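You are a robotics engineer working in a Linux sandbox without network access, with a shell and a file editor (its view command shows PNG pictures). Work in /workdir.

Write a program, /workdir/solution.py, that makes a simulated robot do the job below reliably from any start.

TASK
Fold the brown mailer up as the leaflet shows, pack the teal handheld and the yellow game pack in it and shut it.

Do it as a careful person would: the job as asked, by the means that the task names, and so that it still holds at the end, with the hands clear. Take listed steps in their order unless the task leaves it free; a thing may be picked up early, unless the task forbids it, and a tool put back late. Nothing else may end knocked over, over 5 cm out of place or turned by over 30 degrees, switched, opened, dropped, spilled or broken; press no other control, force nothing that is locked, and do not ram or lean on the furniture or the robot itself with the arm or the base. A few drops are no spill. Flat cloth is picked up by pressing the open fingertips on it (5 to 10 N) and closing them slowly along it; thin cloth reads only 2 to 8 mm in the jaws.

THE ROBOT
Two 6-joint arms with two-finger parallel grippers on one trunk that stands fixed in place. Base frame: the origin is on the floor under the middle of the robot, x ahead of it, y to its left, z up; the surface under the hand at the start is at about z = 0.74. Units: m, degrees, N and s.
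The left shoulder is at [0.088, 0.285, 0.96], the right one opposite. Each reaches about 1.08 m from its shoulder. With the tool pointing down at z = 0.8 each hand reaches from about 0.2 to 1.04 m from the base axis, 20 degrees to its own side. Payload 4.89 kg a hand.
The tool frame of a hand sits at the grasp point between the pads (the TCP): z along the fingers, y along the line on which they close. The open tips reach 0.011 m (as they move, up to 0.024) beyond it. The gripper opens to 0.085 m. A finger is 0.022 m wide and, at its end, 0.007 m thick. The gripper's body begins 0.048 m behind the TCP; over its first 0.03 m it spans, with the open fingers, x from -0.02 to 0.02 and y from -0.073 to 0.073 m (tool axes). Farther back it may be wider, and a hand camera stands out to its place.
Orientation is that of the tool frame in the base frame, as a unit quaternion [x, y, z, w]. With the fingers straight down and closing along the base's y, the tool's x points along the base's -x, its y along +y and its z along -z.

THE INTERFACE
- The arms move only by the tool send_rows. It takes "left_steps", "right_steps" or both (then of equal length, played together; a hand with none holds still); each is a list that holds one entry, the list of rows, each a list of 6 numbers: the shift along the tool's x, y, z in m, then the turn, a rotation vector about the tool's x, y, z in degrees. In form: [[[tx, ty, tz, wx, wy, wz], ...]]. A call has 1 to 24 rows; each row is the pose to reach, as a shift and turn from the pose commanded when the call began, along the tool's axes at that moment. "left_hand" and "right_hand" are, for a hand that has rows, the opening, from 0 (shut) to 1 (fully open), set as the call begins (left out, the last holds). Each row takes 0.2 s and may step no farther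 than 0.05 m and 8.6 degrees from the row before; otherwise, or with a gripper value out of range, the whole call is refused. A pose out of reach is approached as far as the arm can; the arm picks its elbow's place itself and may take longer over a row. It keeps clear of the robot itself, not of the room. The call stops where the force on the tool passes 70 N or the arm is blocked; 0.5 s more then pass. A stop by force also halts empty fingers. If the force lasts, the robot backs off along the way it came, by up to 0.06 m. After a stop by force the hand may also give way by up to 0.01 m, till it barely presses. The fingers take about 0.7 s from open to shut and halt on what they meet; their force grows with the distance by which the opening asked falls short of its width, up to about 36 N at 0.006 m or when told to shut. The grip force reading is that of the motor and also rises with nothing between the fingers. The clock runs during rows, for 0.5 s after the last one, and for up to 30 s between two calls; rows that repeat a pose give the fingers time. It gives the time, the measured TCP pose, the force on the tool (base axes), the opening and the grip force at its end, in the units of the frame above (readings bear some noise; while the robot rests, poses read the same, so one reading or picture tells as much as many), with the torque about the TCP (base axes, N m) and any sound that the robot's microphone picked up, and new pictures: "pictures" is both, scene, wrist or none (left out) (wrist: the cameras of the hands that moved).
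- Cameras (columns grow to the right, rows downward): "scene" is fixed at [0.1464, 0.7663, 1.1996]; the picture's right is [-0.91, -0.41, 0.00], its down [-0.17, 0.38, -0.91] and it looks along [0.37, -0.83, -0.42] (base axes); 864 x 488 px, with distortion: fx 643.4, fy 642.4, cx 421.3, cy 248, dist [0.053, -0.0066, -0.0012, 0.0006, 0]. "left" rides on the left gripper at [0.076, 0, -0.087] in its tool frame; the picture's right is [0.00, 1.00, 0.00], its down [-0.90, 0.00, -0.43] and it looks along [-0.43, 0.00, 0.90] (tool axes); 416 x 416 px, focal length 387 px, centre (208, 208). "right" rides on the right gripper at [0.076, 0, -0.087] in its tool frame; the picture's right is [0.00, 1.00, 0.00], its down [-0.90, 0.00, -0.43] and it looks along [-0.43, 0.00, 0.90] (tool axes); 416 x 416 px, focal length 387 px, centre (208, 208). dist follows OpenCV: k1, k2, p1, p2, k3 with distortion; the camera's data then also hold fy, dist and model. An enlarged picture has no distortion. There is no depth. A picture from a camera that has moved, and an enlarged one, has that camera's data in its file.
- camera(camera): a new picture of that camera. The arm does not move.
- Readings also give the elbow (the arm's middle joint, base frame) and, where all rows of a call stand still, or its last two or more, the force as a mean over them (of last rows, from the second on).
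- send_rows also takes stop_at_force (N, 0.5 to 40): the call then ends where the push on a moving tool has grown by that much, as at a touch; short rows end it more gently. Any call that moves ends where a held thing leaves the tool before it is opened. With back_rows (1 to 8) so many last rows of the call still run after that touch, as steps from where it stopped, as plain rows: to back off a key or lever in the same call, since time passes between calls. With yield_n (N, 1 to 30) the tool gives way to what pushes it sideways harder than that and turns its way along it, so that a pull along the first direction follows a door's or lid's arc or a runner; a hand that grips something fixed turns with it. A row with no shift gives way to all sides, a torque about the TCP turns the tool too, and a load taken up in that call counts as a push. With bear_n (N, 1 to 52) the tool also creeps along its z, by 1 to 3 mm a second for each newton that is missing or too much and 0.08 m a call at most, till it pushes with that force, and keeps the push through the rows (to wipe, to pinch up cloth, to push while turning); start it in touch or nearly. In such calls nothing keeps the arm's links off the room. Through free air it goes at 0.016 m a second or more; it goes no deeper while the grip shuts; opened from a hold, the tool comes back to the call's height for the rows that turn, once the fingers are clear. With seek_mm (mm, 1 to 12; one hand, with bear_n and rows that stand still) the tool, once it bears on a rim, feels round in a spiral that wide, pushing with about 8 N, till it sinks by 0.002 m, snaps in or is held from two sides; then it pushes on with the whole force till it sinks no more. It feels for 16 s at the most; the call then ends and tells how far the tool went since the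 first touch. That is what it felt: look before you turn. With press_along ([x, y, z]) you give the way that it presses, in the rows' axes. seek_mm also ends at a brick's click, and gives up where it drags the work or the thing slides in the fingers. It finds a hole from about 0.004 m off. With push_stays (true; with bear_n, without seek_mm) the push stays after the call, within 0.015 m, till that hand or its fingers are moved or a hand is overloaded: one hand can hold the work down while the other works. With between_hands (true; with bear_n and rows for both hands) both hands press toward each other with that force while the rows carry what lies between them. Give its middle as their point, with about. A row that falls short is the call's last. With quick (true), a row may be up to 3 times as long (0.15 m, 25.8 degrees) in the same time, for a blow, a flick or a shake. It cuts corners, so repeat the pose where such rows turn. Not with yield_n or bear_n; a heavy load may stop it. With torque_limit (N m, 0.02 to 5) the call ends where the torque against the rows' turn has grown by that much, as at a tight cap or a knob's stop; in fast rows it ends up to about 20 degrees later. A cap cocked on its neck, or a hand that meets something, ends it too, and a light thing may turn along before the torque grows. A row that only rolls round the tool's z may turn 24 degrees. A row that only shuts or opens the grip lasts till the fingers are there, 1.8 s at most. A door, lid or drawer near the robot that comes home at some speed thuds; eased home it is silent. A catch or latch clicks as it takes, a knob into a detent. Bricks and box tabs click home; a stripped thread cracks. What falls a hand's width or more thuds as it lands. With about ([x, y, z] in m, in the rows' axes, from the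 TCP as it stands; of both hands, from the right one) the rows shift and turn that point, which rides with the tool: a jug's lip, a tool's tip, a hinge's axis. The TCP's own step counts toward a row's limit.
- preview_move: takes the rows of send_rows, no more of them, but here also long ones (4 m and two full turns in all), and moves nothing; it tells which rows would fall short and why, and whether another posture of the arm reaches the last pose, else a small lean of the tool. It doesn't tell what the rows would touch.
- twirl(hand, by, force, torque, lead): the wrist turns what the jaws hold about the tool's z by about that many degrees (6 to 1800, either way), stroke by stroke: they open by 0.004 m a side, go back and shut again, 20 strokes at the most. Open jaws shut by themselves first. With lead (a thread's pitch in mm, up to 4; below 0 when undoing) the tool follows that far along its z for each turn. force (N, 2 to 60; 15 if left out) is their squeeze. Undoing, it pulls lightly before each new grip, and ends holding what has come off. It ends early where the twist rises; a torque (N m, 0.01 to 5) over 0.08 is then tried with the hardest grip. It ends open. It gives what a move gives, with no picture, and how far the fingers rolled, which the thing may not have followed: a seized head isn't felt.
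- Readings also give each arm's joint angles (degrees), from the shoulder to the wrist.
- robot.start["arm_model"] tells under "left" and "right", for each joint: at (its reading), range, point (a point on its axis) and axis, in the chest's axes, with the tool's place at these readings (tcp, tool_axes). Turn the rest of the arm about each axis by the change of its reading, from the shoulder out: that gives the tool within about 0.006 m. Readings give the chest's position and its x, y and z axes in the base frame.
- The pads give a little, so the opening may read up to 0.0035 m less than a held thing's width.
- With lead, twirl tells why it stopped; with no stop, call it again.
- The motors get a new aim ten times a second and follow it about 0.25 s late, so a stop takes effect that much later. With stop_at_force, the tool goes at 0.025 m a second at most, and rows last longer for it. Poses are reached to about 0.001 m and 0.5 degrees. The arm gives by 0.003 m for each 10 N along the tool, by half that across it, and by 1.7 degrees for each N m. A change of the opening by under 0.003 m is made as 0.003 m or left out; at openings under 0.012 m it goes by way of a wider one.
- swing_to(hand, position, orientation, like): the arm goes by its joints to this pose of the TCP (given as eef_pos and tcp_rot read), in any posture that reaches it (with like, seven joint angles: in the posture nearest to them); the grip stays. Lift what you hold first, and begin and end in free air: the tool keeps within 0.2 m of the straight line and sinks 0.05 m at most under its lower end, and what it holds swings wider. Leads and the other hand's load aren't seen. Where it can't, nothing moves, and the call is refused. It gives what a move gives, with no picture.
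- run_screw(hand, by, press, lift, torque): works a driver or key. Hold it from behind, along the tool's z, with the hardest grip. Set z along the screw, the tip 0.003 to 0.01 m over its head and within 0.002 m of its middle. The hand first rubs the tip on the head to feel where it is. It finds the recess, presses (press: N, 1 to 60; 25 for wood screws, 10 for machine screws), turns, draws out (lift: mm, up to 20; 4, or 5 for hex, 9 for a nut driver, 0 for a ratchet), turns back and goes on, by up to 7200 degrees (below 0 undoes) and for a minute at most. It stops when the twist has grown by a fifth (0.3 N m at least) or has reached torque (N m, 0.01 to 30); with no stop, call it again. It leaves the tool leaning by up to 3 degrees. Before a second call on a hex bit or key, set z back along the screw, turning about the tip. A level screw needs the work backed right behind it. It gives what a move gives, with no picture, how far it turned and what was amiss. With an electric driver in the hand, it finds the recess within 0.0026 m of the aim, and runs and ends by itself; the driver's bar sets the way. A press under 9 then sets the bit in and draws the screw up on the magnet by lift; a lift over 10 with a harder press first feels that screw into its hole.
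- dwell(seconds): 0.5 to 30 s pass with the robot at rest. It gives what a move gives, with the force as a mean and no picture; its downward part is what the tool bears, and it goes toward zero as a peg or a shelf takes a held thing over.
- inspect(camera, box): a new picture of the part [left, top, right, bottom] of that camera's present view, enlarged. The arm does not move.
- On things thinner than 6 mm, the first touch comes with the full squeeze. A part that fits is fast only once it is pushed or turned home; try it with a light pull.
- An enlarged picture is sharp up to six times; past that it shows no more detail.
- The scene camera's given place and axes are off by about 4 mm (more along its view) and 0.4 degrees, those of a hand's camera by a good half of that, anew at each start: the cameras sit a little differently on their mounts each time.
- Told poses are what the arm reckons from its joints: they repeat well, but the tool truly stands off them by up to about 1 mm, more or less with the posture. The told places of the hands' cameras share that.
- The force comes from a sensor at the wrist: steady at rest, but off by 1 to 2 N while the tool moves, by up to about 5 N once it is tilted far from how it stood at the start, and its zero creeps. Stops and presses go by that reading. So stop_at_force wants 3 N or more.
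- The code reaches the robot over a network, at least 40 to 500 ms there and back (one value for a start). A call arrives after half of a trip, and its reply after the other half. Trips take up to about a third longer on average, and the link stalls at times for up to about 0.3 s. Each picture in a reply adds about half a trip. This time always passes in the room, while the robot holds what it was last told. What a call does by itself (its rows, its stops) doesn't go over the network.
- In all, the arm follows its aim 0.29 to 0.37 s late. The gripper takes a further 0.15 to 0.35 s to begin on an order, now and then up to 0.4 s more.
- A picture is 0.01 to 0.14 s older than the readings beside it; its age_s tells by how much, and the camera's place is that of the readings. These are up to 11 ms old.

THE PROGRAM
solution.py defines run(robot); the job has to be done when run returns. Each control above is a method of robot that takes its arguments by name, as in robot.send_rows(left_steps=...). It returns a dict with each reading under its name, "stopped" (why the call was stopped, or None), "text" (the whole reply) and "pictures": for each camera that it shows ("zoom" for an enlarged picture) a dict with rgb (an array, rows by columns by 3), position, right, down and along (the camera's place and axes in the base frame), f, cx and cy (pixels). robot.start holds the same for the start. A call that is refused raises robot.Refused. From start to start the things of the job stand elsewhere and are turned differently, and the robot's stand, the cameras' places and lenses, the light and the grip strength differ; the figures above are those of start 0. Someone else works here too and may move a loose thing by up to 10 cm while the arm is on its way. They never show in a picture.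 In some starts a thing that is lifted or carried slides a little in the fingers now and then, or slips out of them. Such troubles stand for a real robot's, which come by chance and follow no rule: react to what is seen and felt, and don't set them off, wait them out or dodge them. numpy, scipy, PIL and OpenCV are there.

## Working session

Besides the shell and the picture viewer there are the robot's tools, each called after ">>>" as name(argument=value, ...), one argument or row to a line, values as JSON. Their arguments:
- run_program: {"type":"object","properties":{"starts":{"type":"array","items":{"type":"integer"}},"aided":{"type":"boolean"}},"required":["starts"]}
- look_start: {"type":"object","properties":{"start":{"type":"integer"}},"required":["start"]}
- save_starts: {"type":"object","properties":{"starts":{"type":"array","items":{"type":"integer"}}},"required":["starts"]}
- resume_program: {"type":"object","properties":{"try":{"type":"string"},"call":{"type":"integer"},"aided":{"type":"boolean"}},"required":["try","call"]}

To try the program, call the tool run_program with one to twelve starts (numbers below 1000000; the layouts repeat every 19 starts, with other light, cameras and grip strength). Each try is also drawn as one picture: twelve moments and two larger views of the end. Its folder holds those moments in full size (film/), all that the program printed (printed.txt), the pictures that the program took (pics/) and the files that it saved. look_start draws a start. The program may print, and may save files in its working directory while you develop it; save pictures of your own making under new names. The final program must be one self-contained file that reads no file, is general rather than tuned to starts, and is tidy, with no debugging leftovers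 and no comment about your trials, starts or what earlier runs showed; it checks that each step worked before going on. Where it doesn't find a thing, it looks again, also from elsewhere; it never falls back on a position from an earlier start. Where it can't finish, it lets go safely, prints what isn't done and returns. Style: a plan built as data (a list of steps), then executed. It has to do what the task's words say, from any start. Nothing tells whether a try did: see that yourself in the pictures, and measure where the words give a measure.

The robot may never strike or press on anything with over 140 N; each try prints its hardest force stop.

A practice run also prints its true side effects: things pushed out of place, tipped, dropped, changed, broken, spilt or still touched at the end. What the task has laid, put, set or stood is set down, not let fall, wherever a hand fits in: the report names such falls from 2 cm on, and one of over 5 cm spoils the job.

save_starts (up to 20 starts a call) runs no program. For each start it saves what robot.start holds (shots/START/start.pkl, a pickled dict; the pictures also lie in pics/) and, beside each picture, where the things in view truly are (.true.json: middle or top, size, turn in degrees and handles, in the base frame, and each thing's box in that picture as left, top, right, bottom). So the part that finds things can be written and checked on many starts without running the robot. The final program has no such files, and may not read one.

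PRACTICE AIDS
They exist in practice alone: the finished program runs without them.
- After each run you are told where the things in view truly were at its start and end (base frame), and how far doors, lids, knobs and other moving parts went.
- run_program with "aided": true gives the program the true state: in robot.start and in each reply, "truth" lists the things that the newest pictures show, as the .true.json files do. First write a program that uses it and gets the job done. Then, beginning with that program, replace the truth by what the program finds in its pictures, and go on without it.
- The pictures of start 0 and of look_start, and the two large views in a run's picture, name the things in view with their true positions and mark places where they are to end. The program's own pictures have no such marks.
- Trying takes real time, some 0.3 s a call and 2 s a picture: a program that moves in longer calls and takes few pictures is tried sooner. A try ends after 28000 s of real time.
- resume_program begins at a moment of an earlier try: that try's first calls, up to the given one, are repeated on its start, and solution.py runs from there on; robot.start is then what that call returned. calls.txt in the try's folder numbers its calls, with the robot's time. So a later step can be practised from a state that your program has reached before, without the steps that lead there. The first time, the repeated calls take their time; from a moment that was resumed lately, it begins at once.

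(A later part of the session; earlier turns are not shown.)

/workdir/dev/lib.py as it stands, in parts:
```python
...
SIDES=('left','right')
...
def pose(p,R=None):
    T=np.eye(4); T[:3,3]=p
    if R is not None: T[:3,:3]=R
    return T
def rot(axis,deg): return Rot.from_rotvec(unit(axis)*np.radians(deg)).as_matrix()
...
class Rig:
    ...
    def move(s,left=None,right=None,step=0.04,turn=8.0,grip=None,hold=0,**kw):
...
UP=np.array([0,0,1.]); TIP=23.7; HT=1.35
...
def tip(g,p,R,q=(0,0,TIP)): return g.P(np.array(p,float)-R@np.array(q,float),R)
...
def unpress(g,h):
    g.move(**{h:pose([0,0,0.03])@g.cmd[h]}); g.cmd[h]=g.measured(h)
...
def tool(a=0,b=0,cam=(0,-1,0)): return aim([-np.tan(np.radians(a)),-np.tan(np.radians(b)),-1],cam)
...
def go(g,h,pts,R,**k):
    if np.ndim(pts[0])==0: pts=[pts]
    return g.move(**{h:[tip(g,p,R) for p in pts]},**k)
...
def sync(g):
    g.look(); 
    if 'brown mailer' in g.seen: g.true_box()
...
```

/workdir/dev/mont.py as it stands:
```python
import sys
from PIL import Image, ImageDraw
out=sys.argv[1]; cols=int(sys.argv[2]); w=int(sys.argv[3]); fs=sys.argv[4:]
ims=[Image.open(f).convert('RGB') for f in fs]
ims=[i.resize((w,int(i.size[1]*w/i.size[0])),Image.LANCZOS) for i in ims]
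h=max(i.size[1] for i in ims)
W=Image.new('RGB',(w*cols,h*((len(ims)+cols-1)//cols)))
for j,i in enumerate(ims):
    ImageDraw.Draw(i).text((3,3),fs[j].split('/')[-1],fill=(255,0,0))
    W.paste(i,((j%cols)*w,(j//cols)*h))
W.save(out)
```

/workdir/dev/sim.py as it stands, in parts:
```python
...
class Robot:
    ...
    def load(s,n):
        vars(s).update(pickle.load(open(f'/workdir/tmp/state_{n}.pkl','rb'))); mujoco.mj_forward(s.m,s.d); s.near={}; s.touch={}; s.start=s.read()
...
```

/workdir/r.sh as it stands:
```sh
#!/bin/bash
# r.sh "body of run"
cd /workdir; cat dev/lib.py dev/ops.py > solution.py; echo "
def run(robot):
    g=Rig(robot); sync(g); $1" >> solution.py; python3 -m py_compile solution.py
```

>>> resume_program(
  try="033_start4",
  call=123,
  aided=true,
)

```text
start 4: the program ran to its end; ended at 219 s after 20 calls; force stops 0; side effects: return box is still touched; picture: runs/035_start4/film.png
truly, at the start (base frame, m): brown mailer middle [0.49, 0.09, 0.741], turned -96.0 degrees; teal handheld middle [0.609, -0.185, 0.749], turned 32.0 degrees; brown mailer inside top [0.494, 0.09, 0.743], turned -96.0 degrees; yellow game pack middle [0.657, 0.272, 0.748], turned -140.0 degrees; yellow cloth middle [0.69, -0.363, 0.756], its own corners [[0.665, -0.295, 0.741], [0.614, -0.378, 0.741], [0.744, -0.483, 0.741], [0.784, -0.305, 0.741]], 34% lying open; brown mailer right lid wing middle [0.649, -0.034, 0.741], turned to 0.0 degrees (shut 90.0, open 0.0); brown mailer right back ear middle [0.561, -0.036, 0.741], turned to 0.0 degrees (shut 90.0, open 0.0); brown mailer right inner wall middle [0.469, -0.1, 0.741], turned to 0.0 degrees (shut 90.0, open 0.0); mailer leaflet middle [0.927, -0.043, 0.873], turned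 -97.0 degrees; brown mailer right wall top middle [0.473, -0.068, 0.741], turned to 0.0 degrees (shut 90.0, open 0.0); brown mailer left inner wall middle [0.51, 0.279, 0.741], turned to 0.0 degrees (shut 90.0, open 0.0); brown mailer right outer wall middle [0.476, -0.035, 0.741], turned to -0.0 degrees (shut 90.0, open 0.0); brown mailer left wall top middle [0.507, 0.247, 0.741], turned to 0.0 degrees (shut 90.0, open 0.0); brown mailer left back ear middle [0.586, 0.198, 0.741], turned to 0.0 degrees (shut 90.0, open 0.0); brown mailer left lid wing middle [0.671, 0.177, 0.741], turned to 0.0 degrees (shut 90.0, open 0.0); brown mailer left outer wall middle [0.503, 0.215, 0.741], turned to -0.0 degrees (shut 90.0, open 0.0)
truly, at the end (base frame, m): brown mailer middle [0.464, 0.018, 0.741], turned -95.0 degrees; teal handheld middle [0.609, -0.185, 0.749], turned 32.0 degrees; brown mailer inside top [0.468, 0.018, 0.743], turned -95.0 degrees; brown mailer right inner wall middle [0.455, -0.087, 0.805], turned to 70.8 degrees (shut 90.0, open 0.0); brown mailer front wall middle [0.404, 0.024, 0.77], turned to 82.3 degrees (shut 90.0, open 0.0); brown mailer back wall middle [0.525, 0.013, 0.771], turned to 80.4 degrees (shut 90.0, open 0.0); brown mailer right wall top middle [0.453, -0.114, 0.791], turned to 35.6 degrees (shut 90.0, open 0.0); brown mailer right lid wing middle [0.546, -0.096, 0.849], turned to -0.0 degrees (shut 90.0, open 0.0); brown mailer right back ear middle [0.492, -0.08, 0.773], turned to 83.9 degrees (shut 90.0, open 0.0); brown mailer left outer wall middle [0.475, 0.143, 0.742], turned to 0.1 degrees (shut 90.0, open 0.0); brown mailer right outer wall middle [0.454, -0.095, 0.765], turned to 51.9 degrees (shut 90.0, open 0.0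); brown mailer right front ear middle [0.421, -0.072, 0.773], turned to 87.3 degrees (shut 90.0, open 0.0); brown mailer left front ear middle [0.409, 0.14, 0.769], turned to -14.1 degrees (shut 90.0, open 0.0); brown mailer lid middle [0.555, 0.01, 0.849], turned to -17.2 degrees (shut 90.0, open 0.0); brown mailer left lid wing middle [0.565, 0.116, 0.849], turned to -0.0 degrees (shut 90.0, open 0.0); brown mailer tuck flap middle [0.588, 0.007, 0.922], turned to 8.5 degrees (shut 90.0, open 0.0)
truly, parts that move: brown mailer right lid wing turns from 90 (shut) to 0 (open) degrees: 0 at the start, 0 to 0 on the way, -0 at the end; brown mailer right back ear turns from 90 (shut) to 0 (open) degrees: 0 at the start, 0 to 89.9 on the way, 83.9 at the end; brown mailer right inner wall turns from 90 (shut) to 0 (open) degrees: 0 at the start, 0 to 122.1 on the way, 70.8 at the end; brown mailer right wall top turns from 90 (shut) to 0 (open) degrees: 0 at the start, 0 to 67 on the way, 35.6 at the end; brown mailer left inner wall turns from 90 (shut) to 0 (open) degrees: 0 at the start, 0 to 0 on the way, -0 at the end; brown mailer right outer wall turns from 90 (shut) to 0 (open) degrees: -0 at the start, -0 to 90.4 on the way, 51.9 at the end; brown mailer left wall top turns from 90 (shut) to 0 (open) degrees: 0 at the start, 0 to 0 on the way, -0 at the end; brown mailer left back ear turns from 90 (shut) to 0 (open) degrees: 0 at the start, -7.6 to 0 on the way, -7.6 at the end
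tilted t=208 L [ 0.1 -4.  38.6] R [-5.1 -4.9  3.7] | bw=81 fw=81 rbe=90 rfe=90 riw=122 row=90 rwt=51 | [0.464, 0.018, 0.741] -95.0 0
down 24 t=209 L [-0.1 -3.7 39. ] R [-4.  -4.1  6.3] | bw=81 fw=81 rbe=90 rfe=90 riw=121 row=90 rwt=53 | [0.464, 0.018, 0.741] -95.0 0
0.0145 [90.6 11.8 40.4] []
down 20 t=210 L [-0.5 -3.6 38.5] R [-6.2 -3.2 15.5] | bw=81 fw=81 rbe=90 rfe=90 riw=120 row=90 rwt=54 | [0.464, 0.018, 0.741] -95.0 0
0.0145 [90.9 11.7 39.3] []
down 17 t=211 L [-0.3 -3.4 38.1] R [-3.  -3.5 22.5] | bw=81 fw=81 rbe=90 rfe=90 riw=118 row=90 rwt=56 | [0.464, 0.018, 0.741] -95.0 0
0.0139 [90.7 11.6 38.4] []
down 14 t=212 L [-0.1 -3.1 38.2] R [-2.9 -2.6 27.9] | bw=82 fw=82 rbe=90 rfe=90 riw=113 row=90 rwt=62 | [0.464, 0.018, 0.741] -95.0 0
0.0139 [90.4 11.2 37.5] []
down 11 t=213 L [-0.2 -2.7 38.2] R [-5.9 -3.  34.4] | bw=82 fw=82 rbe=90 rfe=90 riw=110 row=90 rwt=65 | [0.464, 0.018, 0.741] -95.0 0
0.0139 [90.6 11.3 37.2] []
squeezed t=215 L [-1.5 -4.5 40.2] R [-13.1   1.1  26.4] | bw=82 fw=82 rbe=90 rfe=90 riw=113 row=90 rwt=67 | [0.464, 0.018, 0.741] -95.0 0
0.0096 [92.  11.4 36.8] []
side done t=219 L [-0.5 -3.8 38.8] R [-2.  -3.6  2.2] | bw=80 fw=82 rbe=84 rfe=87 riw=71 row=52 rwt=36 | [0.464, 0.018, 0.741] -95.0 0
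```

```bash
cd /workdir; tail -21 runs/035_start4/calls.txt | tr '\n' ';'; ./r.sh "g.only='riw row rwt bw fw rbe rfe'.split(); h='right'; s=1; V=tool()
    g.look('right')
    for k in range(5):
        g.move(right=pose([0,0,-.005-(.008 if k==0 else 0)])@g.cmd[h],step=0.003); rep(g,f'down {k}');print(g.last[h+'_finger_gap'],g.local(h),g.B[:3,:3].T@g.last['right_wrist_torque']*1000,g.notes())
        if g.force(h)[2]>55: break
    g.look('right');g.look('left')
    g.move(grip={h:0},hold=3); rep(g,'squeezed');print(g.last[h+'_finger_gap'],g.local(h),g.notes())
    g.move(grip={h:30},hold=3); g.move(right=pose([0,0,.09])@g.cmd[h]); rep(g,'side done',IV); g.look('right')"
```

```text
123 205.4 s camera;124 205.5 s camera;125 207.6 s send_rows;126 207.7 s camera;127 207.8 s camera;128 208.9 s send_rows;129 209.0 s camera;130 210.1 s send_rows;131 210.2 s camera;132 211.1 s send_rows;133 211.1 s camera;134 212.1 s send_rows;135 212.1 s camera;136 213.1 s send_rows;137 213.1 s camera;138 214.6 s send_rows;139 214.7 s camera;140 217.5 s send_rows;141 218.8 s send_rows;142 218.8 s camera;143 218.9 s camera;
```

```bash
cd /workdir; sed -i 's/-.005-(.008 if k==0 else 0)/-.005/' solution.py; tail -8 solution.py | head -4
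```

```text
    g=Rig(robot); sync(g); g.only='riw row rwt bw fw rbe rfe'.split(); h='right'; s=1; V=tool()
    g.look('right')
    for k in range(5):
        g.move(right=pose([0,0,-.005])@g.cmd[h],step=0.003); rep(g,f'down {k}');print(g.last[h+'_finger_gap'],g.local(h),g.B[:3,:3].T@g.last['right_wrist_torque']*1000,g.notes())
```

>>> resume_program(
  try="035_start4",
  call=137,
  aided=true,
)

```text
start 4: the program ran to its end; ended at 222 s after 14 calls; force stops 0; side effects: return box is still touched; picture: runs/036_start4/film.png
truly, at the start (base frame, m): brown mailer middle [0.49, 0.09, 0.741], turned -96.0 degrees; teal handheld middle [0.609, -0.185, 0.749], turned 32.0 degrees; brown mailer inside top [0.494, 0.09, 0.743], turned -96.0 degrees; yellow game pack middle [0.657, 0.272, 0.748], turned -140.0 degrees; yellow cloth middle [0.69, -0.363, 0.756], its own corners [[0.665, -0.295, 0.741], [0.614, -0.378, 0.741], [0.744, -0.483, 0.741], [0.784, -0.305, 0.741]], 34% lying open; brown mailer right lid wing middle [0.649, -0.034, 0.741], turned to 0.0 degrees (shut 90.0, open 0.0); brown mailer right back ear middle [0.561, -0.036, 0.741], turned to 0.0 degrees (shut 90.0, open 0.0); brown mailer right inner wall middle [0.469, -0.1, 0.741], turned to 0.0 degrees (shut 90.0, open 0.0); mailer leaflet middle [0.927, -0.043, 0.873], turned -97.0 degrees; brown mailer right wall top middle [0.473, -0.068, 0.741], turned to 0.0 degrees (shut 90.0, open 0.0); brown mailer left inner wall middle [0.51, 0.279, 0.741], turned to 0.0 degrees (shut 90.0, open 0.0); brown mailer right outer wall middle [0.476, -0.035, 0.741], turned to -0.0 degrees (shut 90.0, open 0.0); brown mailer left wall top middle [0.507, 0.247, 0.741],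 turned to 0.0 degrees (shut 90.0, open 0.0); brown mailer left back ear middle [0.586, 0.198, 0.741], turned to 0.0 degrees (shut 90.0, open 0.0); brown mailer left lid wing middle [0.671, 0.177, 0.741], turned to 0.0 degrees (shut 90.0, open 0.0); brown mailer left outer wall middle [0.503, 0.215, 0.741], turned to -0.0 degrees (shut 90.0, open 0.0)
truly, at the end (base frame, m): brown mailer middle [0.464, 0.018, 0.741], turned -95.0 degrees; teal handheld middle [0.609, -0.185, 0.749], turned 32.0 degrees; brown mailer inside top [0.468, 0.018, 0.743], turned -95.0 degrees; brown mailer right inner wall middle [0.455, -0.086, 0.803], turned to 70.9 degrees (shut 90.0, open 0.0); brown mailer right wall top middle [0.453, -0.113, 0.791], turned to 39.8 degrees (shut 90.0, open 0.0); brown mailer front wall middle [0.404, 0.024, 0.77], turned to 82.6 degrees (shut 90.0, open 0.0); brown mailer back wall middle [0.525, 0.013, 0.771], turned to 80.4 degrees (shut 90.0, open 0.0); brown mailer right back ear middle [0.492, -0.08, 0.773], turned to 83.9 degrees (shut 90.0, open 0.0); brown mailer right lid wing middle [0.546, -0.096, 0.849], turned to -0.0 degrees (shut 90.0, open 0.0); brown mailer right outer wall middle [0.454, -0.095, 0.765], turned to 51.9 degrees (shut 90.0, open 0.0); brown mailer right front ear middle [0.421, -0.072, 0.773], turned to 87.6 degrees (shut 90.0, open 0.0); brown mailer lid middle [0.555, 0.01, 0.849], turned to -17.2 degrees (shut 90.0, open 0.0); brown mailer left lid wing middle [0.565, 0.116, 0.849], turned to -0.0 degrees (shut 90.0, open 0.0); brown mailer tuck flap middle [0.588, 0.007, 0.922], turned to 8.5 degrees (shut 90.0, open 0.0); yellow cloth middle [0.69, -0.363, 0.756], its own corners [[0.665, -0.295, 0.741], [0.614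, -0.378, 0.741], [0.744, -0.483, 0.741], [0.784, -0.305, 0.741]], 34% lying open
truly, parts that move: brown mailer right lid wing turns from 90 (shut) to 0 (open) degrees: 0 at the start, 0 to 0 on the way, -0 at the end; brown mailer right back ear turns from 90 (shut) to 0 (open) degrees: 0 at the start, 0 to 89.9 on the way, 83.9 at the end; brown mailer right inner wall turns from 90 (shut) to 0 (open) degrees: 0 at the start, 0 to 122.1 on the way, 70.9 at the end; brown mailer right wall top turns from 90 (shut) to 0 (open) degrees: 0 at the start, 0 to 70.9 on the way, 39.8 at the end; brown mailer left inner wall turns from 90 (shut) to 0 (open) degrees: 0 at the start, 0 to 0 on the way, -0 at the end; brown mailer right outer wall turns from 90 (shut) to 0 (open) degrees: -0 at the start, -0 to 90.4 on the way, 51.9 at the end; brown mailer left wall top turns from 90 (shut) to 0 (open) degrees: 0 at the start, 0 to 0 on the way, -0 at the end; brown mailer left back ear turns from 90 (shut) to 0 (open) degrees: 0 at the start, -7.6 to 0 on the way, -7.6 at the end
down 0 t=215 L [ 0.3 -2.6 37.6] R [-5.4 -0.1 45.2] | bw=82 fw=82 rbe=90 rfe=90 riw=105 row=90 rwt=70 | [0.464, 0.018, 0.741] -95.0 0
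0.0139 [90.4 10.8 36. ] [-1782.7  -276.4   -50. ] []
down 1 t=216 L [ 0.1 -2.7 40. ] R [-4.1 -3.3 58.3] | bw=83 fw=83 rbe=90 rfe=90 riw=104 row=90 rwt=70 | [0.464, 0.018, 0.741] -95.0 0
0.0139 [90.4 10.6 35.5] [-2199.   -222.5  -120. ] []
squeezed t=218 L [-1.3 -2.9 41. ] R [-3.3 -3.1 53.7] | bw=83 fw=83 rbe=89 rfe=89 riw=104 row=90 rwt=71 | [0.464, 0.018, 0.741] -95.0 0
0.0136 [90.7 10.5 35.5] []
side done t=221 L [-0.6 -3.7 40.6] R [-2.3 -3.7  3.1] | bw=80 fw=83 rbe=84 rfe=88 riw=71 row=52 rwt=40 | [0.464, 0.018, 0.741] -95.0 0
```

```bash
cd /workdir; ls runs/036_start4/pics/*.png; python3 dev/mont.py tmp/m.png 3 560 $(ls runs/036_start4/pics/*_right.png | head -2) $(ls runs/036_start4/pics/*_left.png) $(ls runs/036_start4/pics/*_scene.png | sed -n '3p;5p') $(ls runs/036_start4/pics/*_right.png | tail -1)
```

```text
runs/036_start4/pics/174_scene.png
runs/036_start4/pics/175_scene.png
runs/036_start4/pics/176_right.png
runs/036_start4/pics/178_scene.png
runs/036_start4/pics/180_scene.png
runs/036_start4/pics/181_right.png
runs/036_start4/pics/182_left.png
runs/036_start4/pics/184_scene.png
runs/036_start4/pics/187_scene.png
runs/036_start4/pics/188_right.png
```

View /workdir/tmp/m.png

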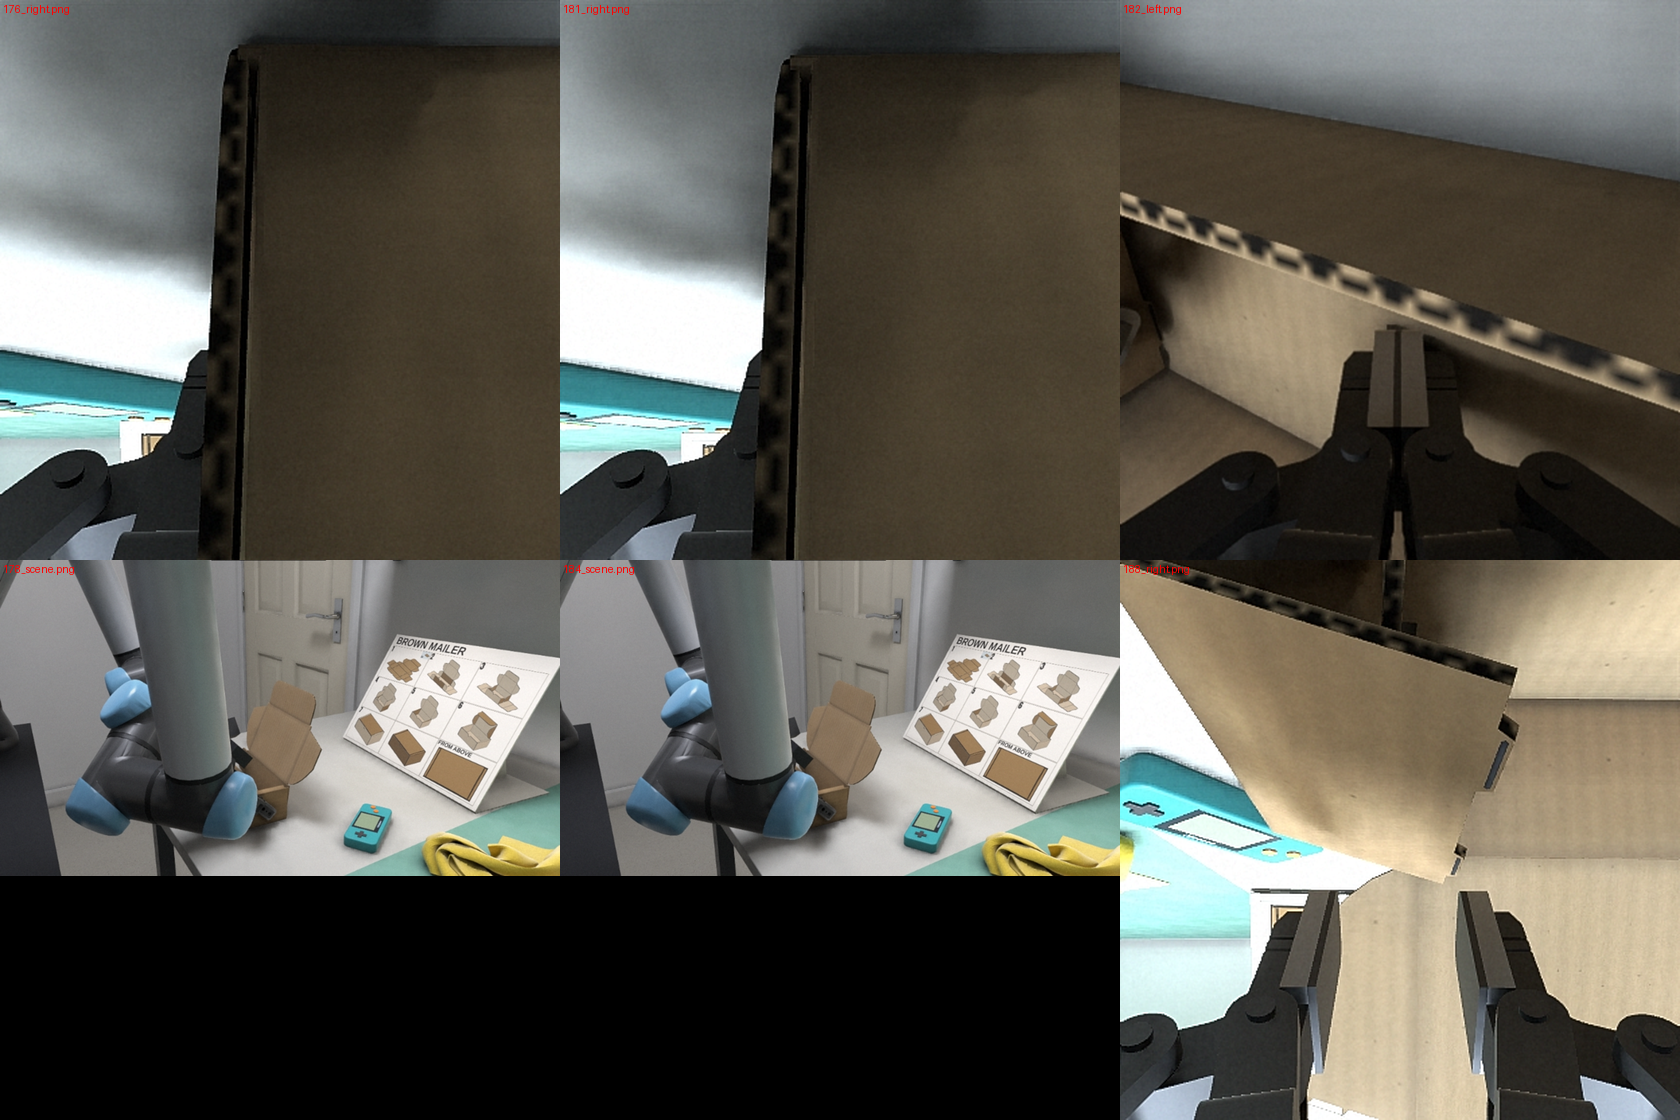

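```bash
cd /workdir; ./r.sh "g.only='riw row rwt bw fw rbe rfe'.split(); h='right'; s=1; V=tool()
    for k in range(6):
        g.move(right=pose([0,0,-.004])@g.cmd[h],step=0.003); n=g.notes(); rep(g,f'down {k}');print(g.last[h+'_finger_gap'],g.local(h),g.B[:3,:3].T@g.last['right_wrist_torque']*1000,n)
        if g.force(h)[2]>55: break
    g.move(right=pose([0,0,.02])@g.cmd[h]); rep(g,'up')
    g.move(grip={h:30},hold=3); g.move(right=pose([0,0,.09])@g.cmd[h]); rep(g,'side done',IV); g.look('right')"
```

```text
(no output)
```

>>> resume_program(
  try="035_start4",
  call=139,
  aided=true,
)

```text
start 4: the program ran to its end; ended at 220 s after 9 calls; force stops 1, the hardest at 70 N; side effects: return box is still touched; return box right side is still touched; return box right roll is still touched; return box right inner is still touched; picture: runs/037_start4/film.png
truly, at the start (base frame, m): brown mailer middle [0.49, 0.09, 0.741], turned -96.0 degrees; teal handheld middle [0.609, -0.185, 0.749], turned 32.0 degrees; brown mailer inside top [0.494, 0.09, 0.743], turned -96.0 degrees; yellow game pack middle [0.657, 0.272, 0.748], turned -140.0 degrees; yellow cloth middle [0.69, -0.363, 0.756], its own corners [[0.665, -0.295, 0.741], [0.614, -0.378, 0.741], [0.744, -0.483, 0.741], [0.784, -0.305, 0.741]], 34% lying open; brown mailer right lid wing middle [0.649, -0.034, 0.741], turned to 0.0 degrees (shut 90.0, open 0.0); brown mailer right back ear middle [0.561, -0.036, 0.741], turned to 0.0 degrees (shut 90.0, open 0.0); brown mailer right inner wall middle [0.469, -0.1, 0.741], turned to 0.0 degrees (shut 90.0, open 0.0); mailer leaflet middle [0.927, -0.043, 0.873], turned -97.0 degrees; brown mailer right wall top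 middle [0.473, -0.068, 0.741], turned to 0.0 degrees (shut 90.0, open 0.0); brown mailer left inner wall middle [0.51, 0.279, 0.741], turned to 0.0 degrees (shut 90.0, open 0.0); brown mailer right outer wall middle [0.476, -0.035, 0.741], turned to -0.0 degrees (shut 90.0, open 0.0); brown mailer left wall top middle [0.507, 0.247, 0.741], turned to 0.0 degrees (shut 90.0, open 0.0); brown mailer left back ear middle [0.586, 0.198, 0.741], turned to 0.0 degrees (shut 90.0, open 0.0); brown mailer left lid wing middle [0.671, 0.177, 0.741], turned to 0.0 degrees (shut 90.0, open 0.0); brown mailer left outer wall middle [0.503, 0.215, 0.741], turned to -0.0 degrees (shut 90.0, open 0.0)
truly, at the end (base frame, m): brown mailer middle [0.465, 0.018, 0.742], turned -95.0 degrees; teal handheld middle [0.609, -0.185, 0.749], turned 32.0 degrees; brown mailer inside top [0.469, 0.018, 0.743], turned -95.0 degrees; brown mailer right inner wall middle [0.457, -0.071, 0.772], turned to 94.6 degrees (shut 90.0, open 0.0); brown mailer right outer wall middle [0.456, -0.078, 0.771], turned to 89.6 degrees (shut 90.0, open 0.0); brown mailer right wall top middle [0.456, -0.074, 0.801], turned to 85.8 degrees (shut 90.0, open 0.0); brown mailer right front ear middle [0.422, -0.071, 0.772], turned to 89.5 degrees (shut 90.0, open 0.0); brown mailer front wall middle [0.405, 0.023, 0.771], turned to 83.7 degrees (shut 90.0, open 0.0); brown mailer back wall middle [0.524, 0.013, 0.772], turned to 83.7 degrees (shut 90.0, open 0.0); brown mailer left back ear middle [0.537, 0.129, 0.77], turned to -7.6 degrees (shut 90.0, open 0.0); brown mailer right lid wing middle [0.54, -0.095, 0.852], turned to -0.0 degrees (shut 90.0, open 0.0); brown mailer lid middle [0.549, 0.011,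 0.851], turned to -17.2 degrees (shut 90.0, open 0.0); brown mailer left lid wing middle [0.558, 0.117, 0.852], turned to -0.0 degrees (shut 90.0, open 0.0); brown mailer tuck flap middle [0.577, 0.008, 0.927], turned to 8.5 degrees (shut 90.0, open 0.0); yellow cloth middle [0.69, -0.363, 0.756], its own corners [[0.665, -0.295, 0.741], [0.614, -0.378, 0.741], [0.744, -0.483, 0.741], [0.784, -0.305, 0.741]], 34% lying open
truly, parts that move: brown mailer right lid wing turns from 90 (shut) to 0 (open) degrees: 0 at the start, 0 to 0 on the way, -0 at the end; brown mailer right back ear turns from 90 (shut) to 0 (open) degrees: 0 at the start, 0 to 89.6 on the way, 89.5 at the end; brown mailer right inner wall turns from 90 (shut) to 0 (open) degrees: 0 at the start, 0 to 112.9 on the way, 94.6 at the end; brown mailer right wall top turns from 90 (shut) to 0 (open) degrees: 0 at the start, 0 to 85.9 on the way, 85.8 at the end; brown mailer left inner wall turns from 90 (shut) to 0 (open) degrees: 0 at the start, 0 to 0 on the way, 0 at the end; brown mailer right outer wall turns from 90 (shut) to 0 (open) degrees: -0 at the start, -0 to 90 on the way, 89.6 at the end; brown mailer left wall top turns from 90 (shut) to 0 (open) degrees: 0 at the start, 0 to 0 on the way, 0 at the end; brown mailer left back ear turns from 90 (shut) to 0 (open) degrees: 0 at the start, -7.6 to 0 on the way, -7.6 at the end
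down 0 t=216 L [ 2.4 -1.  35.7] R [-8.2 -4.5 52.1] | bw=82 fw=82 rbe=90 rfe=90 riw=112 row=90 rwt=68 | [0.464, 0.018, 0.741] -95.0 0
0.0096 [91.9 11.3 36.7] [-1689.8  -649.7  -680. ] []
down 1 t=217 L [-0.3 -3.  40.7] R [-8.4 -0.4 51.1] | bw=82 fw=82 rbe=90 rfe=90 riw=109 row=90 rwt=71 | [0.464, 0.018, 0.741] -95.0 0
0.0096 [92.2 11.1 36.1] [-3001.9  -453.4  -460. ] []
down 2 t=218 L [-1.1 -4.1 41.8] R [-11.1  -1.1  54.2] | bw=83 fw=83 rbe=89 rfe=89 riw=100 row=90 rwt=80 | [0.464, 0.018, 0.741] -95.0 0
0.0096 [92.3 11.  35. ] [-1310.9  -506.2  -550. ] []
STOPPED: stopped in row 2 (right hand): the force on the tool passed its limit at 70 N (the readings are from after the stop); the commanded pose is now the measured one rows 2 0
 t=220.0 L p[-37.1  -1.8  25.4] f[-1.6 -3.9  6.6] g0.0 R p[92.4 11.  34.7] f[-2.2 -1.9  0.2] g9.6 ['heard: click, click', 'stops so far: 1, the hardest at 70 N']
```

```bash
cd /workdir
./r.sh "g.only='riw row rwt bw fw rbe rfe'.split(); h='right'; s=1; V=tool()
    def st(t): n=g.notes(); rep(g,t);print(g.last[h+'_finger_gap'],g.local(h),n)
    dn=list(map(float,g.cmd[h][:3,:3].T@[0,0,-1]))
    g.move(right=g.cmd[h],hold=12,bear_n=52,press_along=dn); st('bear')
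    g.move(right=g.cmd[h],hold=8,grip={h:12.5}); st('open')
    g.move(right=g.cmd[h],hold=8,bear_n=52,press_along=dn); st('bear2')
    g.move(right=pose([0,0,.025])@g.cmd[h]); st('up')
    g.move(grip={h:30},hold=3); g.move(right=pose([0,0,.09])@g.cmd[h]); rep(g,'side done',IV); g.look('right')"
```

```text
(no output)
```

>>> resume_program(
  try="035_start4",
  call=139,
  aided=true,
)

```text
start 4: the program crashed; ended at 223 s after 6 calls; force stops 0; side effects: return box is still touched; return box right roll is still touched; picture: runs/038_start4/film.png
truly, at the start (base frame, m): brown mailer middle [0.49, 0.09, 0.741], turned -96.0 degrees; teal handheld middle [0.609, -0.185, 0.749], turned 32.0 degrees; brown mailer inside top [0.494, 0.09, 0.743], turned -96.0 degrees; yellow game pack middle [0.657, 0.272, 0.748], turned -140.0 degrees; yellow cloth middle [0.69, -0.363, 0.756], its own corners [[0.665, -0.295, 0.741], [0.614, -0.378, 0.741], [0.744, -0.483, 0.741], [0.784, -0.305, 0.741]], 34% lying open; brown mailer right lid wing middle [0.649, -0.034, 0.741], turned to 0.0 degrees (shut 90.0, open 0.0); brown mailer right back ear middle [0.561, -0.036, 0.741], turned to 0.0 degrees (shut 90.0, open 0.0); brown mailer right inner wall middle [0.469, -0.1, 0.741], turned to 0.0 degrees (shut 90.0, open 0.0); mailer leaflet middle [0.927, -0.043, 0.873], turned -97.0 degrees; brown mailer right wall top middle [0.473, -0.068, 0.741], turned to 0.0 degrees (shut 90.0, open 0.0); brown mailer left inner wall middle [0.51, 0.279, 0.741], turned to 0.0 degrees (shut 90.0, open 0.0); brown mailer right outer wall middle [0.476, -0.035, 0.741], turned to -0.0 degrees (shut 90.0, open 0.0); brown mailer left wall top middle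 [0.507, 0.247, 0.741], turned to 0.0 degrees (shut 90.0, open 0.0); brown mailer left back ear middle [0.586, 0.198, 0.741], turned to 0.0 degrees (shut 90.0, open 0.0); brown mailer left lid wing middle [0.671, 0.177, 0.741], turned to 0.0 degrees (shut 90.0, open 0.0); brown mailer left outer wall middle [0.503, 0.215, 0.741], turned to -0.0 degrees (shut 90.0, open 0.0)
truly, at the end (base frame, m): brown mailer middle [0.464, 0.018, 0.741], turned -95.0 degrees; teal handheld middle [0.609, -0.185, 0.749], turned 32.0 degrees; brown mailer inside top [0.468, 0.018, 0.743], turned -95.0 degrees; brown mailer right inner wall middle [0.456, -0.07, 0.773], turned to 100.9 degrees (shut 90.0, open 0.0); brown mailer right outer wall middle [0.456, -0.077, 0.771], turned to 89.6 degrees (shut 90.0, open 0.0); brown mailer right back ear middle [0.491, -0.077, 0.772], turned to 89.4 degrees (shut 90.0, open 0.0); brown mailer right wall top middle [0.456, -0.074, 0.801], turned to 78.3 degrees (shut 90.0, open 0.0); brown mailer right front ear middle [0.421, -0.071, 0.772], turned to 89.4 degrees (shut 90.0, open 0.0); brown mailer front wall middle [0.405, 0.024, 0.77], turned to 83.2 degrees (shut 90.0, open 0.0); brown mailer back wall middle [0.524, 0.013, 0.771], turned to 83.1 degrees (shut 90.0, open 0.0); brown mailer left back ear middle [0.537, 0.129, 0.769], turned to -7.6 degrees (shut 90.0, open 0.0); brown mailer right lid wing middle [0.541, -0.095, 0.851], turned to -0.0 degrees (shut 90.0, open 0.0); brown mailer lid middle [0.55, 0.011, 0.85], turned to -17.2 degrees (shut 90.0, open 0.0); brown mailer left lid wing middle [0.56, 0.116, 0.851], turned to -0.0 degrees (shut 90.0, open 0.0); brown mailer tuck flap middle [0.579, 0.008, 0.925], turned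 to 8.5 degrees (shut 90.0, open 0.0); yellow cloth middle [0.69, -0.363, 0.756], its own corners [[0.665, -0.295, 0.741], [0.614, -0.378, 0.741], [0.744, -0.483, 0.741], [0.784, -0.305, 0.741]], 34% lying open
truly, parts that move: brown mailer right lid wing turns from 90 (shut) to 0 (open) degrees: 0 at the start, 0 to 0 on the way, -0 at the end; brown mailer right back ear turns from 90 (shut) to 0 (open) degrees: 0 at the start, 0 to 89.6 on the way, 89.4 at the end; brown mailer right inner wall turns from 90 (shut) to 0 (open) degrees: 0 at the start, 0 to 112.9 on the way, 100.9 at the end; brown mailer right wall top turns from 90 (shut) to 0 (open) degrees: 0 at the start, 0 to 78.9 on the way, 78.3 at the end; brown mailer left inner wall turns from 90 (shut) to 0 (open) degrees: 0 at the start, 0 to 0 on the way, 0 at the end; brown mailer right outer wall turns from 90 (shut) to 0 (open) degrees: -0 at the start, -0 to 90 on the way, 89.6 at the end; brown mailer left wall top turns from 90 (shut) to 0 (open) degrees: 0 at the start, 0 to 0 on the way, 0 at the end; brown mailer left back ear turns from 90 (shut) to 0 (open) degrees: 0 at the start, -7.6 to 0 on the way, -7.6 at the end
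bear t=218 L [-1.6 -4.7 42.5] R [-10.3   2.   42.3] | bw=83 fw=83 rbe=89 rfe=89 riw=102 row=90 rwt=79 | [0.464, 0.018, 0.741] -95.0 0
0.0096 [92.3 11.  35.2] []
open t=222 L [-0.  -4.2 41. ] R [-2.7 -3.2  7.2] | bw=83 fw=83 rbe=89 rfe=89 riw=101 row=90 rwt=78 | [0.464, 0.018, 0.741] -95.0 0
0.0125 [92.8 10.9 35.8] []
SHORT right (np.float64(0.0015684387141358057), np.float64(0.9921633068803182)) ["right hand out of reach, approached as far as the arm can: row 1 (row 1: the arm can't take that pose from this posture; short by 0.0 m and 0.0 degrees)"]
Traceback (most recent call last):
  File "solution.py", line 214, in run
    g.move(right=g.cmd[h],hold=8,bear_n=52,press_along=dn); st('bear2')
    ~~~~~~^^^^^^^^^^^^^^^^^^^^^^^^^^^^^^^^^^^^^^^^^^^^^^^^
  File "solution.py", line 70, in move
    if h+' hand out of reach' in r['text']: print('SHORT',h,d,s.notes()); s.cmd[h]=s.measured(h); raise RuntimeError('short')
                                                                                                  ^^^^^^^^^^^^^^^^^^^^^^^^^^^
RuntimeError: short
```

```bash
cd /workdir; cat > tmp/body.py <<'E'
def run(robot):
    g=Rig(robot); sync(g)
    print(g.last['right_joint angles'],g.last['right_elbow'],g.last['left_joint angles'])
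    def prev(h,T):
        rel=np.linalg.inv(g.cmd[h])@T
        r=robot.preview_move(**{h+'_steps':[[[*map(float,rel[:3,3]),*map(float,np.degrees(Rot.from_matrix(rel[:3,:3]).as_rotvec()))]]]})
        return r['text'].replace('\n',' ')[:170]
    g.move(grip={'right':30},hold=3); g.move(right=pose([0,0,.15])@g.cmd['right']); unpress(g,'left'); go(g,'left',[[-50,0,150],[-300,0,200]],D); go(g,'right',[[100,-30,200],[300,0,200]],D)
    for h in SIDES:
      for x in (.36,.40,.44,.48):
        for y in (-.04,.04):
            g.B=pose([x,y,.74],rot(UP,-90))
            print(h,x,y,prev(h,tip(g,[SIGN[h]*92,30,18],tool(0,-46))))
E
cat dev/lib.py dev/ops.py tmp/body.py > solution.py
```

```text
(no output)
```

>>> resume_program(
  try="035_start4",
  call=139,
  aided=true,
)

```text
start 4: the program ran to its end; ended at 227 s after 22 calls; force stops 0; side effects: none; picture: runs/039_start4/film.png
truly, at the start (base frame, m): brown mailer middle [0.49, 0.09, 0.741], turned -96.0 degrees; teal handheld middle [0.609, -0.185, 0.749], turned 32.0 degrees; brown mailer inside top [0.494, 0.09, 0.743], turned -96.0 degrees; yellow game pack middle [0.657, 0.272, 0.748], turned -140.0 degrees; yellow cloth middle [0.69, -0.363, 0.756], its own corners [[0.665, -0.295, 0.741], [0.614, -0.378, 0.741], [0.744, -0.483, 0.741], [0.784, -0.305, 0.741]], 34% lying open; brown mailer right lid wing middle [0.649, -0.034, 0.741], turned to 0.0 degrees (shut 90.0, open 0.0); brown mailer right back ear middle [0.561, -0.036, 0.741], turned to 0.0 degrees (shut 90.0, open 0.0); brown mailer right inner wall middle [0.469, -0.1, 0.741], turned to 0.0 degrees (shut 90.0, open 0.0); mailer leaflet middle [0.927, -0.043, 0.873], turned -97.0 degrees; brown mailer right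 wall top middle [0.473, -0.068, 0.741], turned to 0.0 degrees (shut 90.0, open 0.0); brown mailer left inner wall middle [0.51, 0.279, 0.741], turned to 0.0 degrees (shut 90.0, open 0.0); brown mailer right outer wall middle [0.476, -0.035, 0.741], turned to -0.0 degrees (shut 90.0, open 0.0); brown mailer left wall top middle [0.507, 0.247, 0.741], turned to 0.0 degrees (shut 90.0, open 0.0); brown mailer left back ear middle [0.586, 0.198, 0.741], turned to 0.0 degrees (shut 90.0, open 0.0); brown mailer left lid wing middle [0.671, 0.177, 0.741], turned to 0.0 degrees (shut 90.0, open 0.0); brown mailer left outer wall middle [0.503, 0.215, 0.741], turned to -0.0 degrees (shut 90.0, open 0.0)
truly, at the end (base frame, m): brown mailer middle [0.464, 0.018, 0.741], turned -95.0 degrees; teal handheld middle [0.609, -0.185, 0.749], turned 32.0 degrees; brown mailer inside top [0.468, 0.018, 0.743], turned -95.0 degrees; brown mailer right wall top middle [0.453, -0.114, 0.791], turned to 35.2 degrees (shut 90.0, open 0.0); brown mailer right lid wing middle [0.546, -0.096, 0.849], turned to -0.0 degrees (shut 90.0, open 0.0); brown mailer left lid wing middle [0.565, 0.116, 0.849], turned to -0.0 degrees (shut 90.0, open 0.0); brown mailer right inner wall middle [0.455, -0.087, 0.806], turned to 70.8 degrees (shut 90.0, open 0.0); brown mailer left inner wall middle [0.481, 0.208, 0.742], turned to -0.0 degrees (shut 90.0, open 0.0); brown mailer left wall top middle [0.478, 0.176, 0.742], turned to -0.0 degrees (shut 90.0, open 0.0); brown mailer right outer wall middle [0.454, -0.095, 0.765], turned to 51.9 degrees (shut 90.0, open 0.0); brown mailer left back ear middle [0.539, 0.129, 0.769], turned to -7.6 degrees (shut 90.0, open 0.0); brown mailer left front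 ear middle [0.409, 0.14, 0.769], turned to -14.1 degrees (shut 90.0, open 0.0); brown mailer right front ear middle [0.421, -0.072, 0.773], turned to 87.5 degrees (shut 90.0, open 0.0); brown mailer left outer wall middle [0.475, 0.143, 0.742], turned to 0.1 degrees (shut 90.0, open 0.0); brown mailer tuck flap middle [0.588, 0.007, 0.922], turned to 8.5 degrees (shut 90.0, open 0.0); yellow cloth middle [0.69, -0.363, 0.756], its own corners [[0.665, -0.295, 0.741], [0.614, -0.378, 0.741], [0.744, -0.483, 0.741], [0.784, -0.305, 0.741]], 34% lying open
truly, parts that move: brown mailer right lid wing turns from 90 (shut) to 0 (open) degrees: 0 at the start, 0 to 0 on the way, -0 at the end; brown mailer right back ear turns from 90 (shut) to 0 (open) degrees: 0 at the start, 0 to 89.6 on the way, 83.9 at the end; brown mailer right inner wall turns from 90 (shut) to 0 (open) degrees: 0 at the start, 0 to 112.9 on the way, 70.8 at the end; brown mailer right wall top turns from 90 (shut) to 0 (open) degrees: 0 at the start, 0 to 67.1 on the way, 35.2 at the end; brown mailer left inner wall turns from 90 (shut) to 0 (open) degrees: 0 at the start, 0 to 0 on the way, -0 at the end; brown mailer right outer wall turns from 90 (shut) to 0 (open) degrees: -0 at the start, -0 to 90 on the way, 51.9 at the end; brown mailer left wall top turns from 90 (shut) to 0 (open) degrees: 0 at the start, 0 to 0 on the way, -0 at the end; brown mailer left back ear turns from 90 (shut) to 0 (open) degrees: 0 at the start, -7.6 to 0 on the way, -7.6 at the end
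[38.8, 40.9, 0.0, 131.1, 206.4, 119.8, 35.1] [0.2728, -0.24, 1.2809] [14.5, 31.7, 0.0, 131.3, 176.4, 60.9, 14.7]
left 0.36 -0.04 every row is in reach
left 0.36 0.04 every row is in reach
left 0.4 -0.04 every row is in reach
left 0.4 0.04 every row is in reach
left 0.44 -0.04 every row is in reach
left 0.44 0.04 every row is in reach
left 0.48 -0.04 every row is in reach
left 0.48 0.04 every row is in reach
right 0.36 -0.04 every row is in reach
right 0.36 0.04 every row is in reach
right 0.4 -0.04 every row is in reach
right 0.4 0.04 every row is in reach
right 0.44 -0.04 every row is in reach
right 0.44 0.04 every row is in reach
right 0.48 -0.04 every row is in reach
right 0.48 0.04 every row is in reach
```

```bash
cd /workdir; python3 - <<'E'
import pickle,numpy as np
for n in (0,4,7):
    st=pickle.load(open(f'shots/{n}/start.pkl','rb'))
    for h in ('left','right'): print(n,h,st['arm_model'][h]['at'],st['arm_model'][h]['range'])
print(st['arm_model']['right']['point'])
E
cat runs/039_start4/printed.txt | head -2; tail -8 runs/038_start4/calls.txt
```

```text
0 left [-11.71, -3.55, 0.0, 105.32, 101.74, 89.98, -11.66] [[-170.0, 170.0], [-95.0, 112.0], [0.0, 0.0], [2.0, 164.0], [-66.0, 273.0], [-170.0, 170.0], [-175.0, 175.0]]
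0 right [18.01, 10.89, 0.0, 95.76, 106.65, 90.01, 17.99] [[-170.0, 170.0], [-95.0, 112.0], [0.0, 0.0], [2.0, 164.0], [-66.0, 273.0], [-170.0, 170.0], [-175.0, 175.0]]
4 left [-14.15, 15.31, 0.0, 83.72, 99.0, 90.01, -14.09] [[-170.0, 170.0], [-95.0, 112.0], [0.0, 0.0], [2.0, 164.0], [-66.0, 273.0], [-170.0, 170.0], [-175.0, 175.0]]
4 right [3.31, 18.1, 0.0, 85.14, 103.25, 89.99, 3.3] [[-170.0, 170.0], [-95.0, 112.0], [0.0, 0.0], [2.0, 164.0], [-66.0, 273.0], [-170.0, 170.0], [-175.0, 175.0]]
7 left [6.7, 14.86, 0.0, 86.85, 101.74, 90.01, 6.7] [[-170.0, 170.0], [-95.0, 112.0], [0.0, 0.0], [2.0, 164.0], [-66.0, 273.0], [-170.0, 170.0], [-175.0, 175.0]]
7 right [8.99, 0.23, 0.0, 101.18, 101.33, 89.99, 9.01] [[-170.0, 170.0], [-95.0, 112.0], [0.0, 0.0], [2.0, 164.0], [-66.0, 273.0], [-170.0, 170.0], [-175.0, 175.0]]
[[0.06, -0.42, 0.0], [0.0384, -0.2837, 0.0], [0.0384, -0.2837, 0.0], [0.0606, -0.4128, 0.425], [0.4401, -0.3528, 0.3475], [0.4203, -0.2273, 0.3475], [0.5189, -0.2117, 0.2473]]
[38.8, 40.9, 0.0, 131.1, 206.4, 119.8, 35.1] [0.2728, -0.24, 1.2809] [14.5, 31.7, 0.0, 131.3, 176.4, 60.9, 14.7]
left 0.36 -0.04 every row is in reach
138 214.6 s send_rows
139 214.7 s camera
140 214.8 s camera
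141 218.1 s send_rows
142 218.2 s camera
143 221.5 s send_rows
144 221.6 s camera
145 222.5 s send_rows
```

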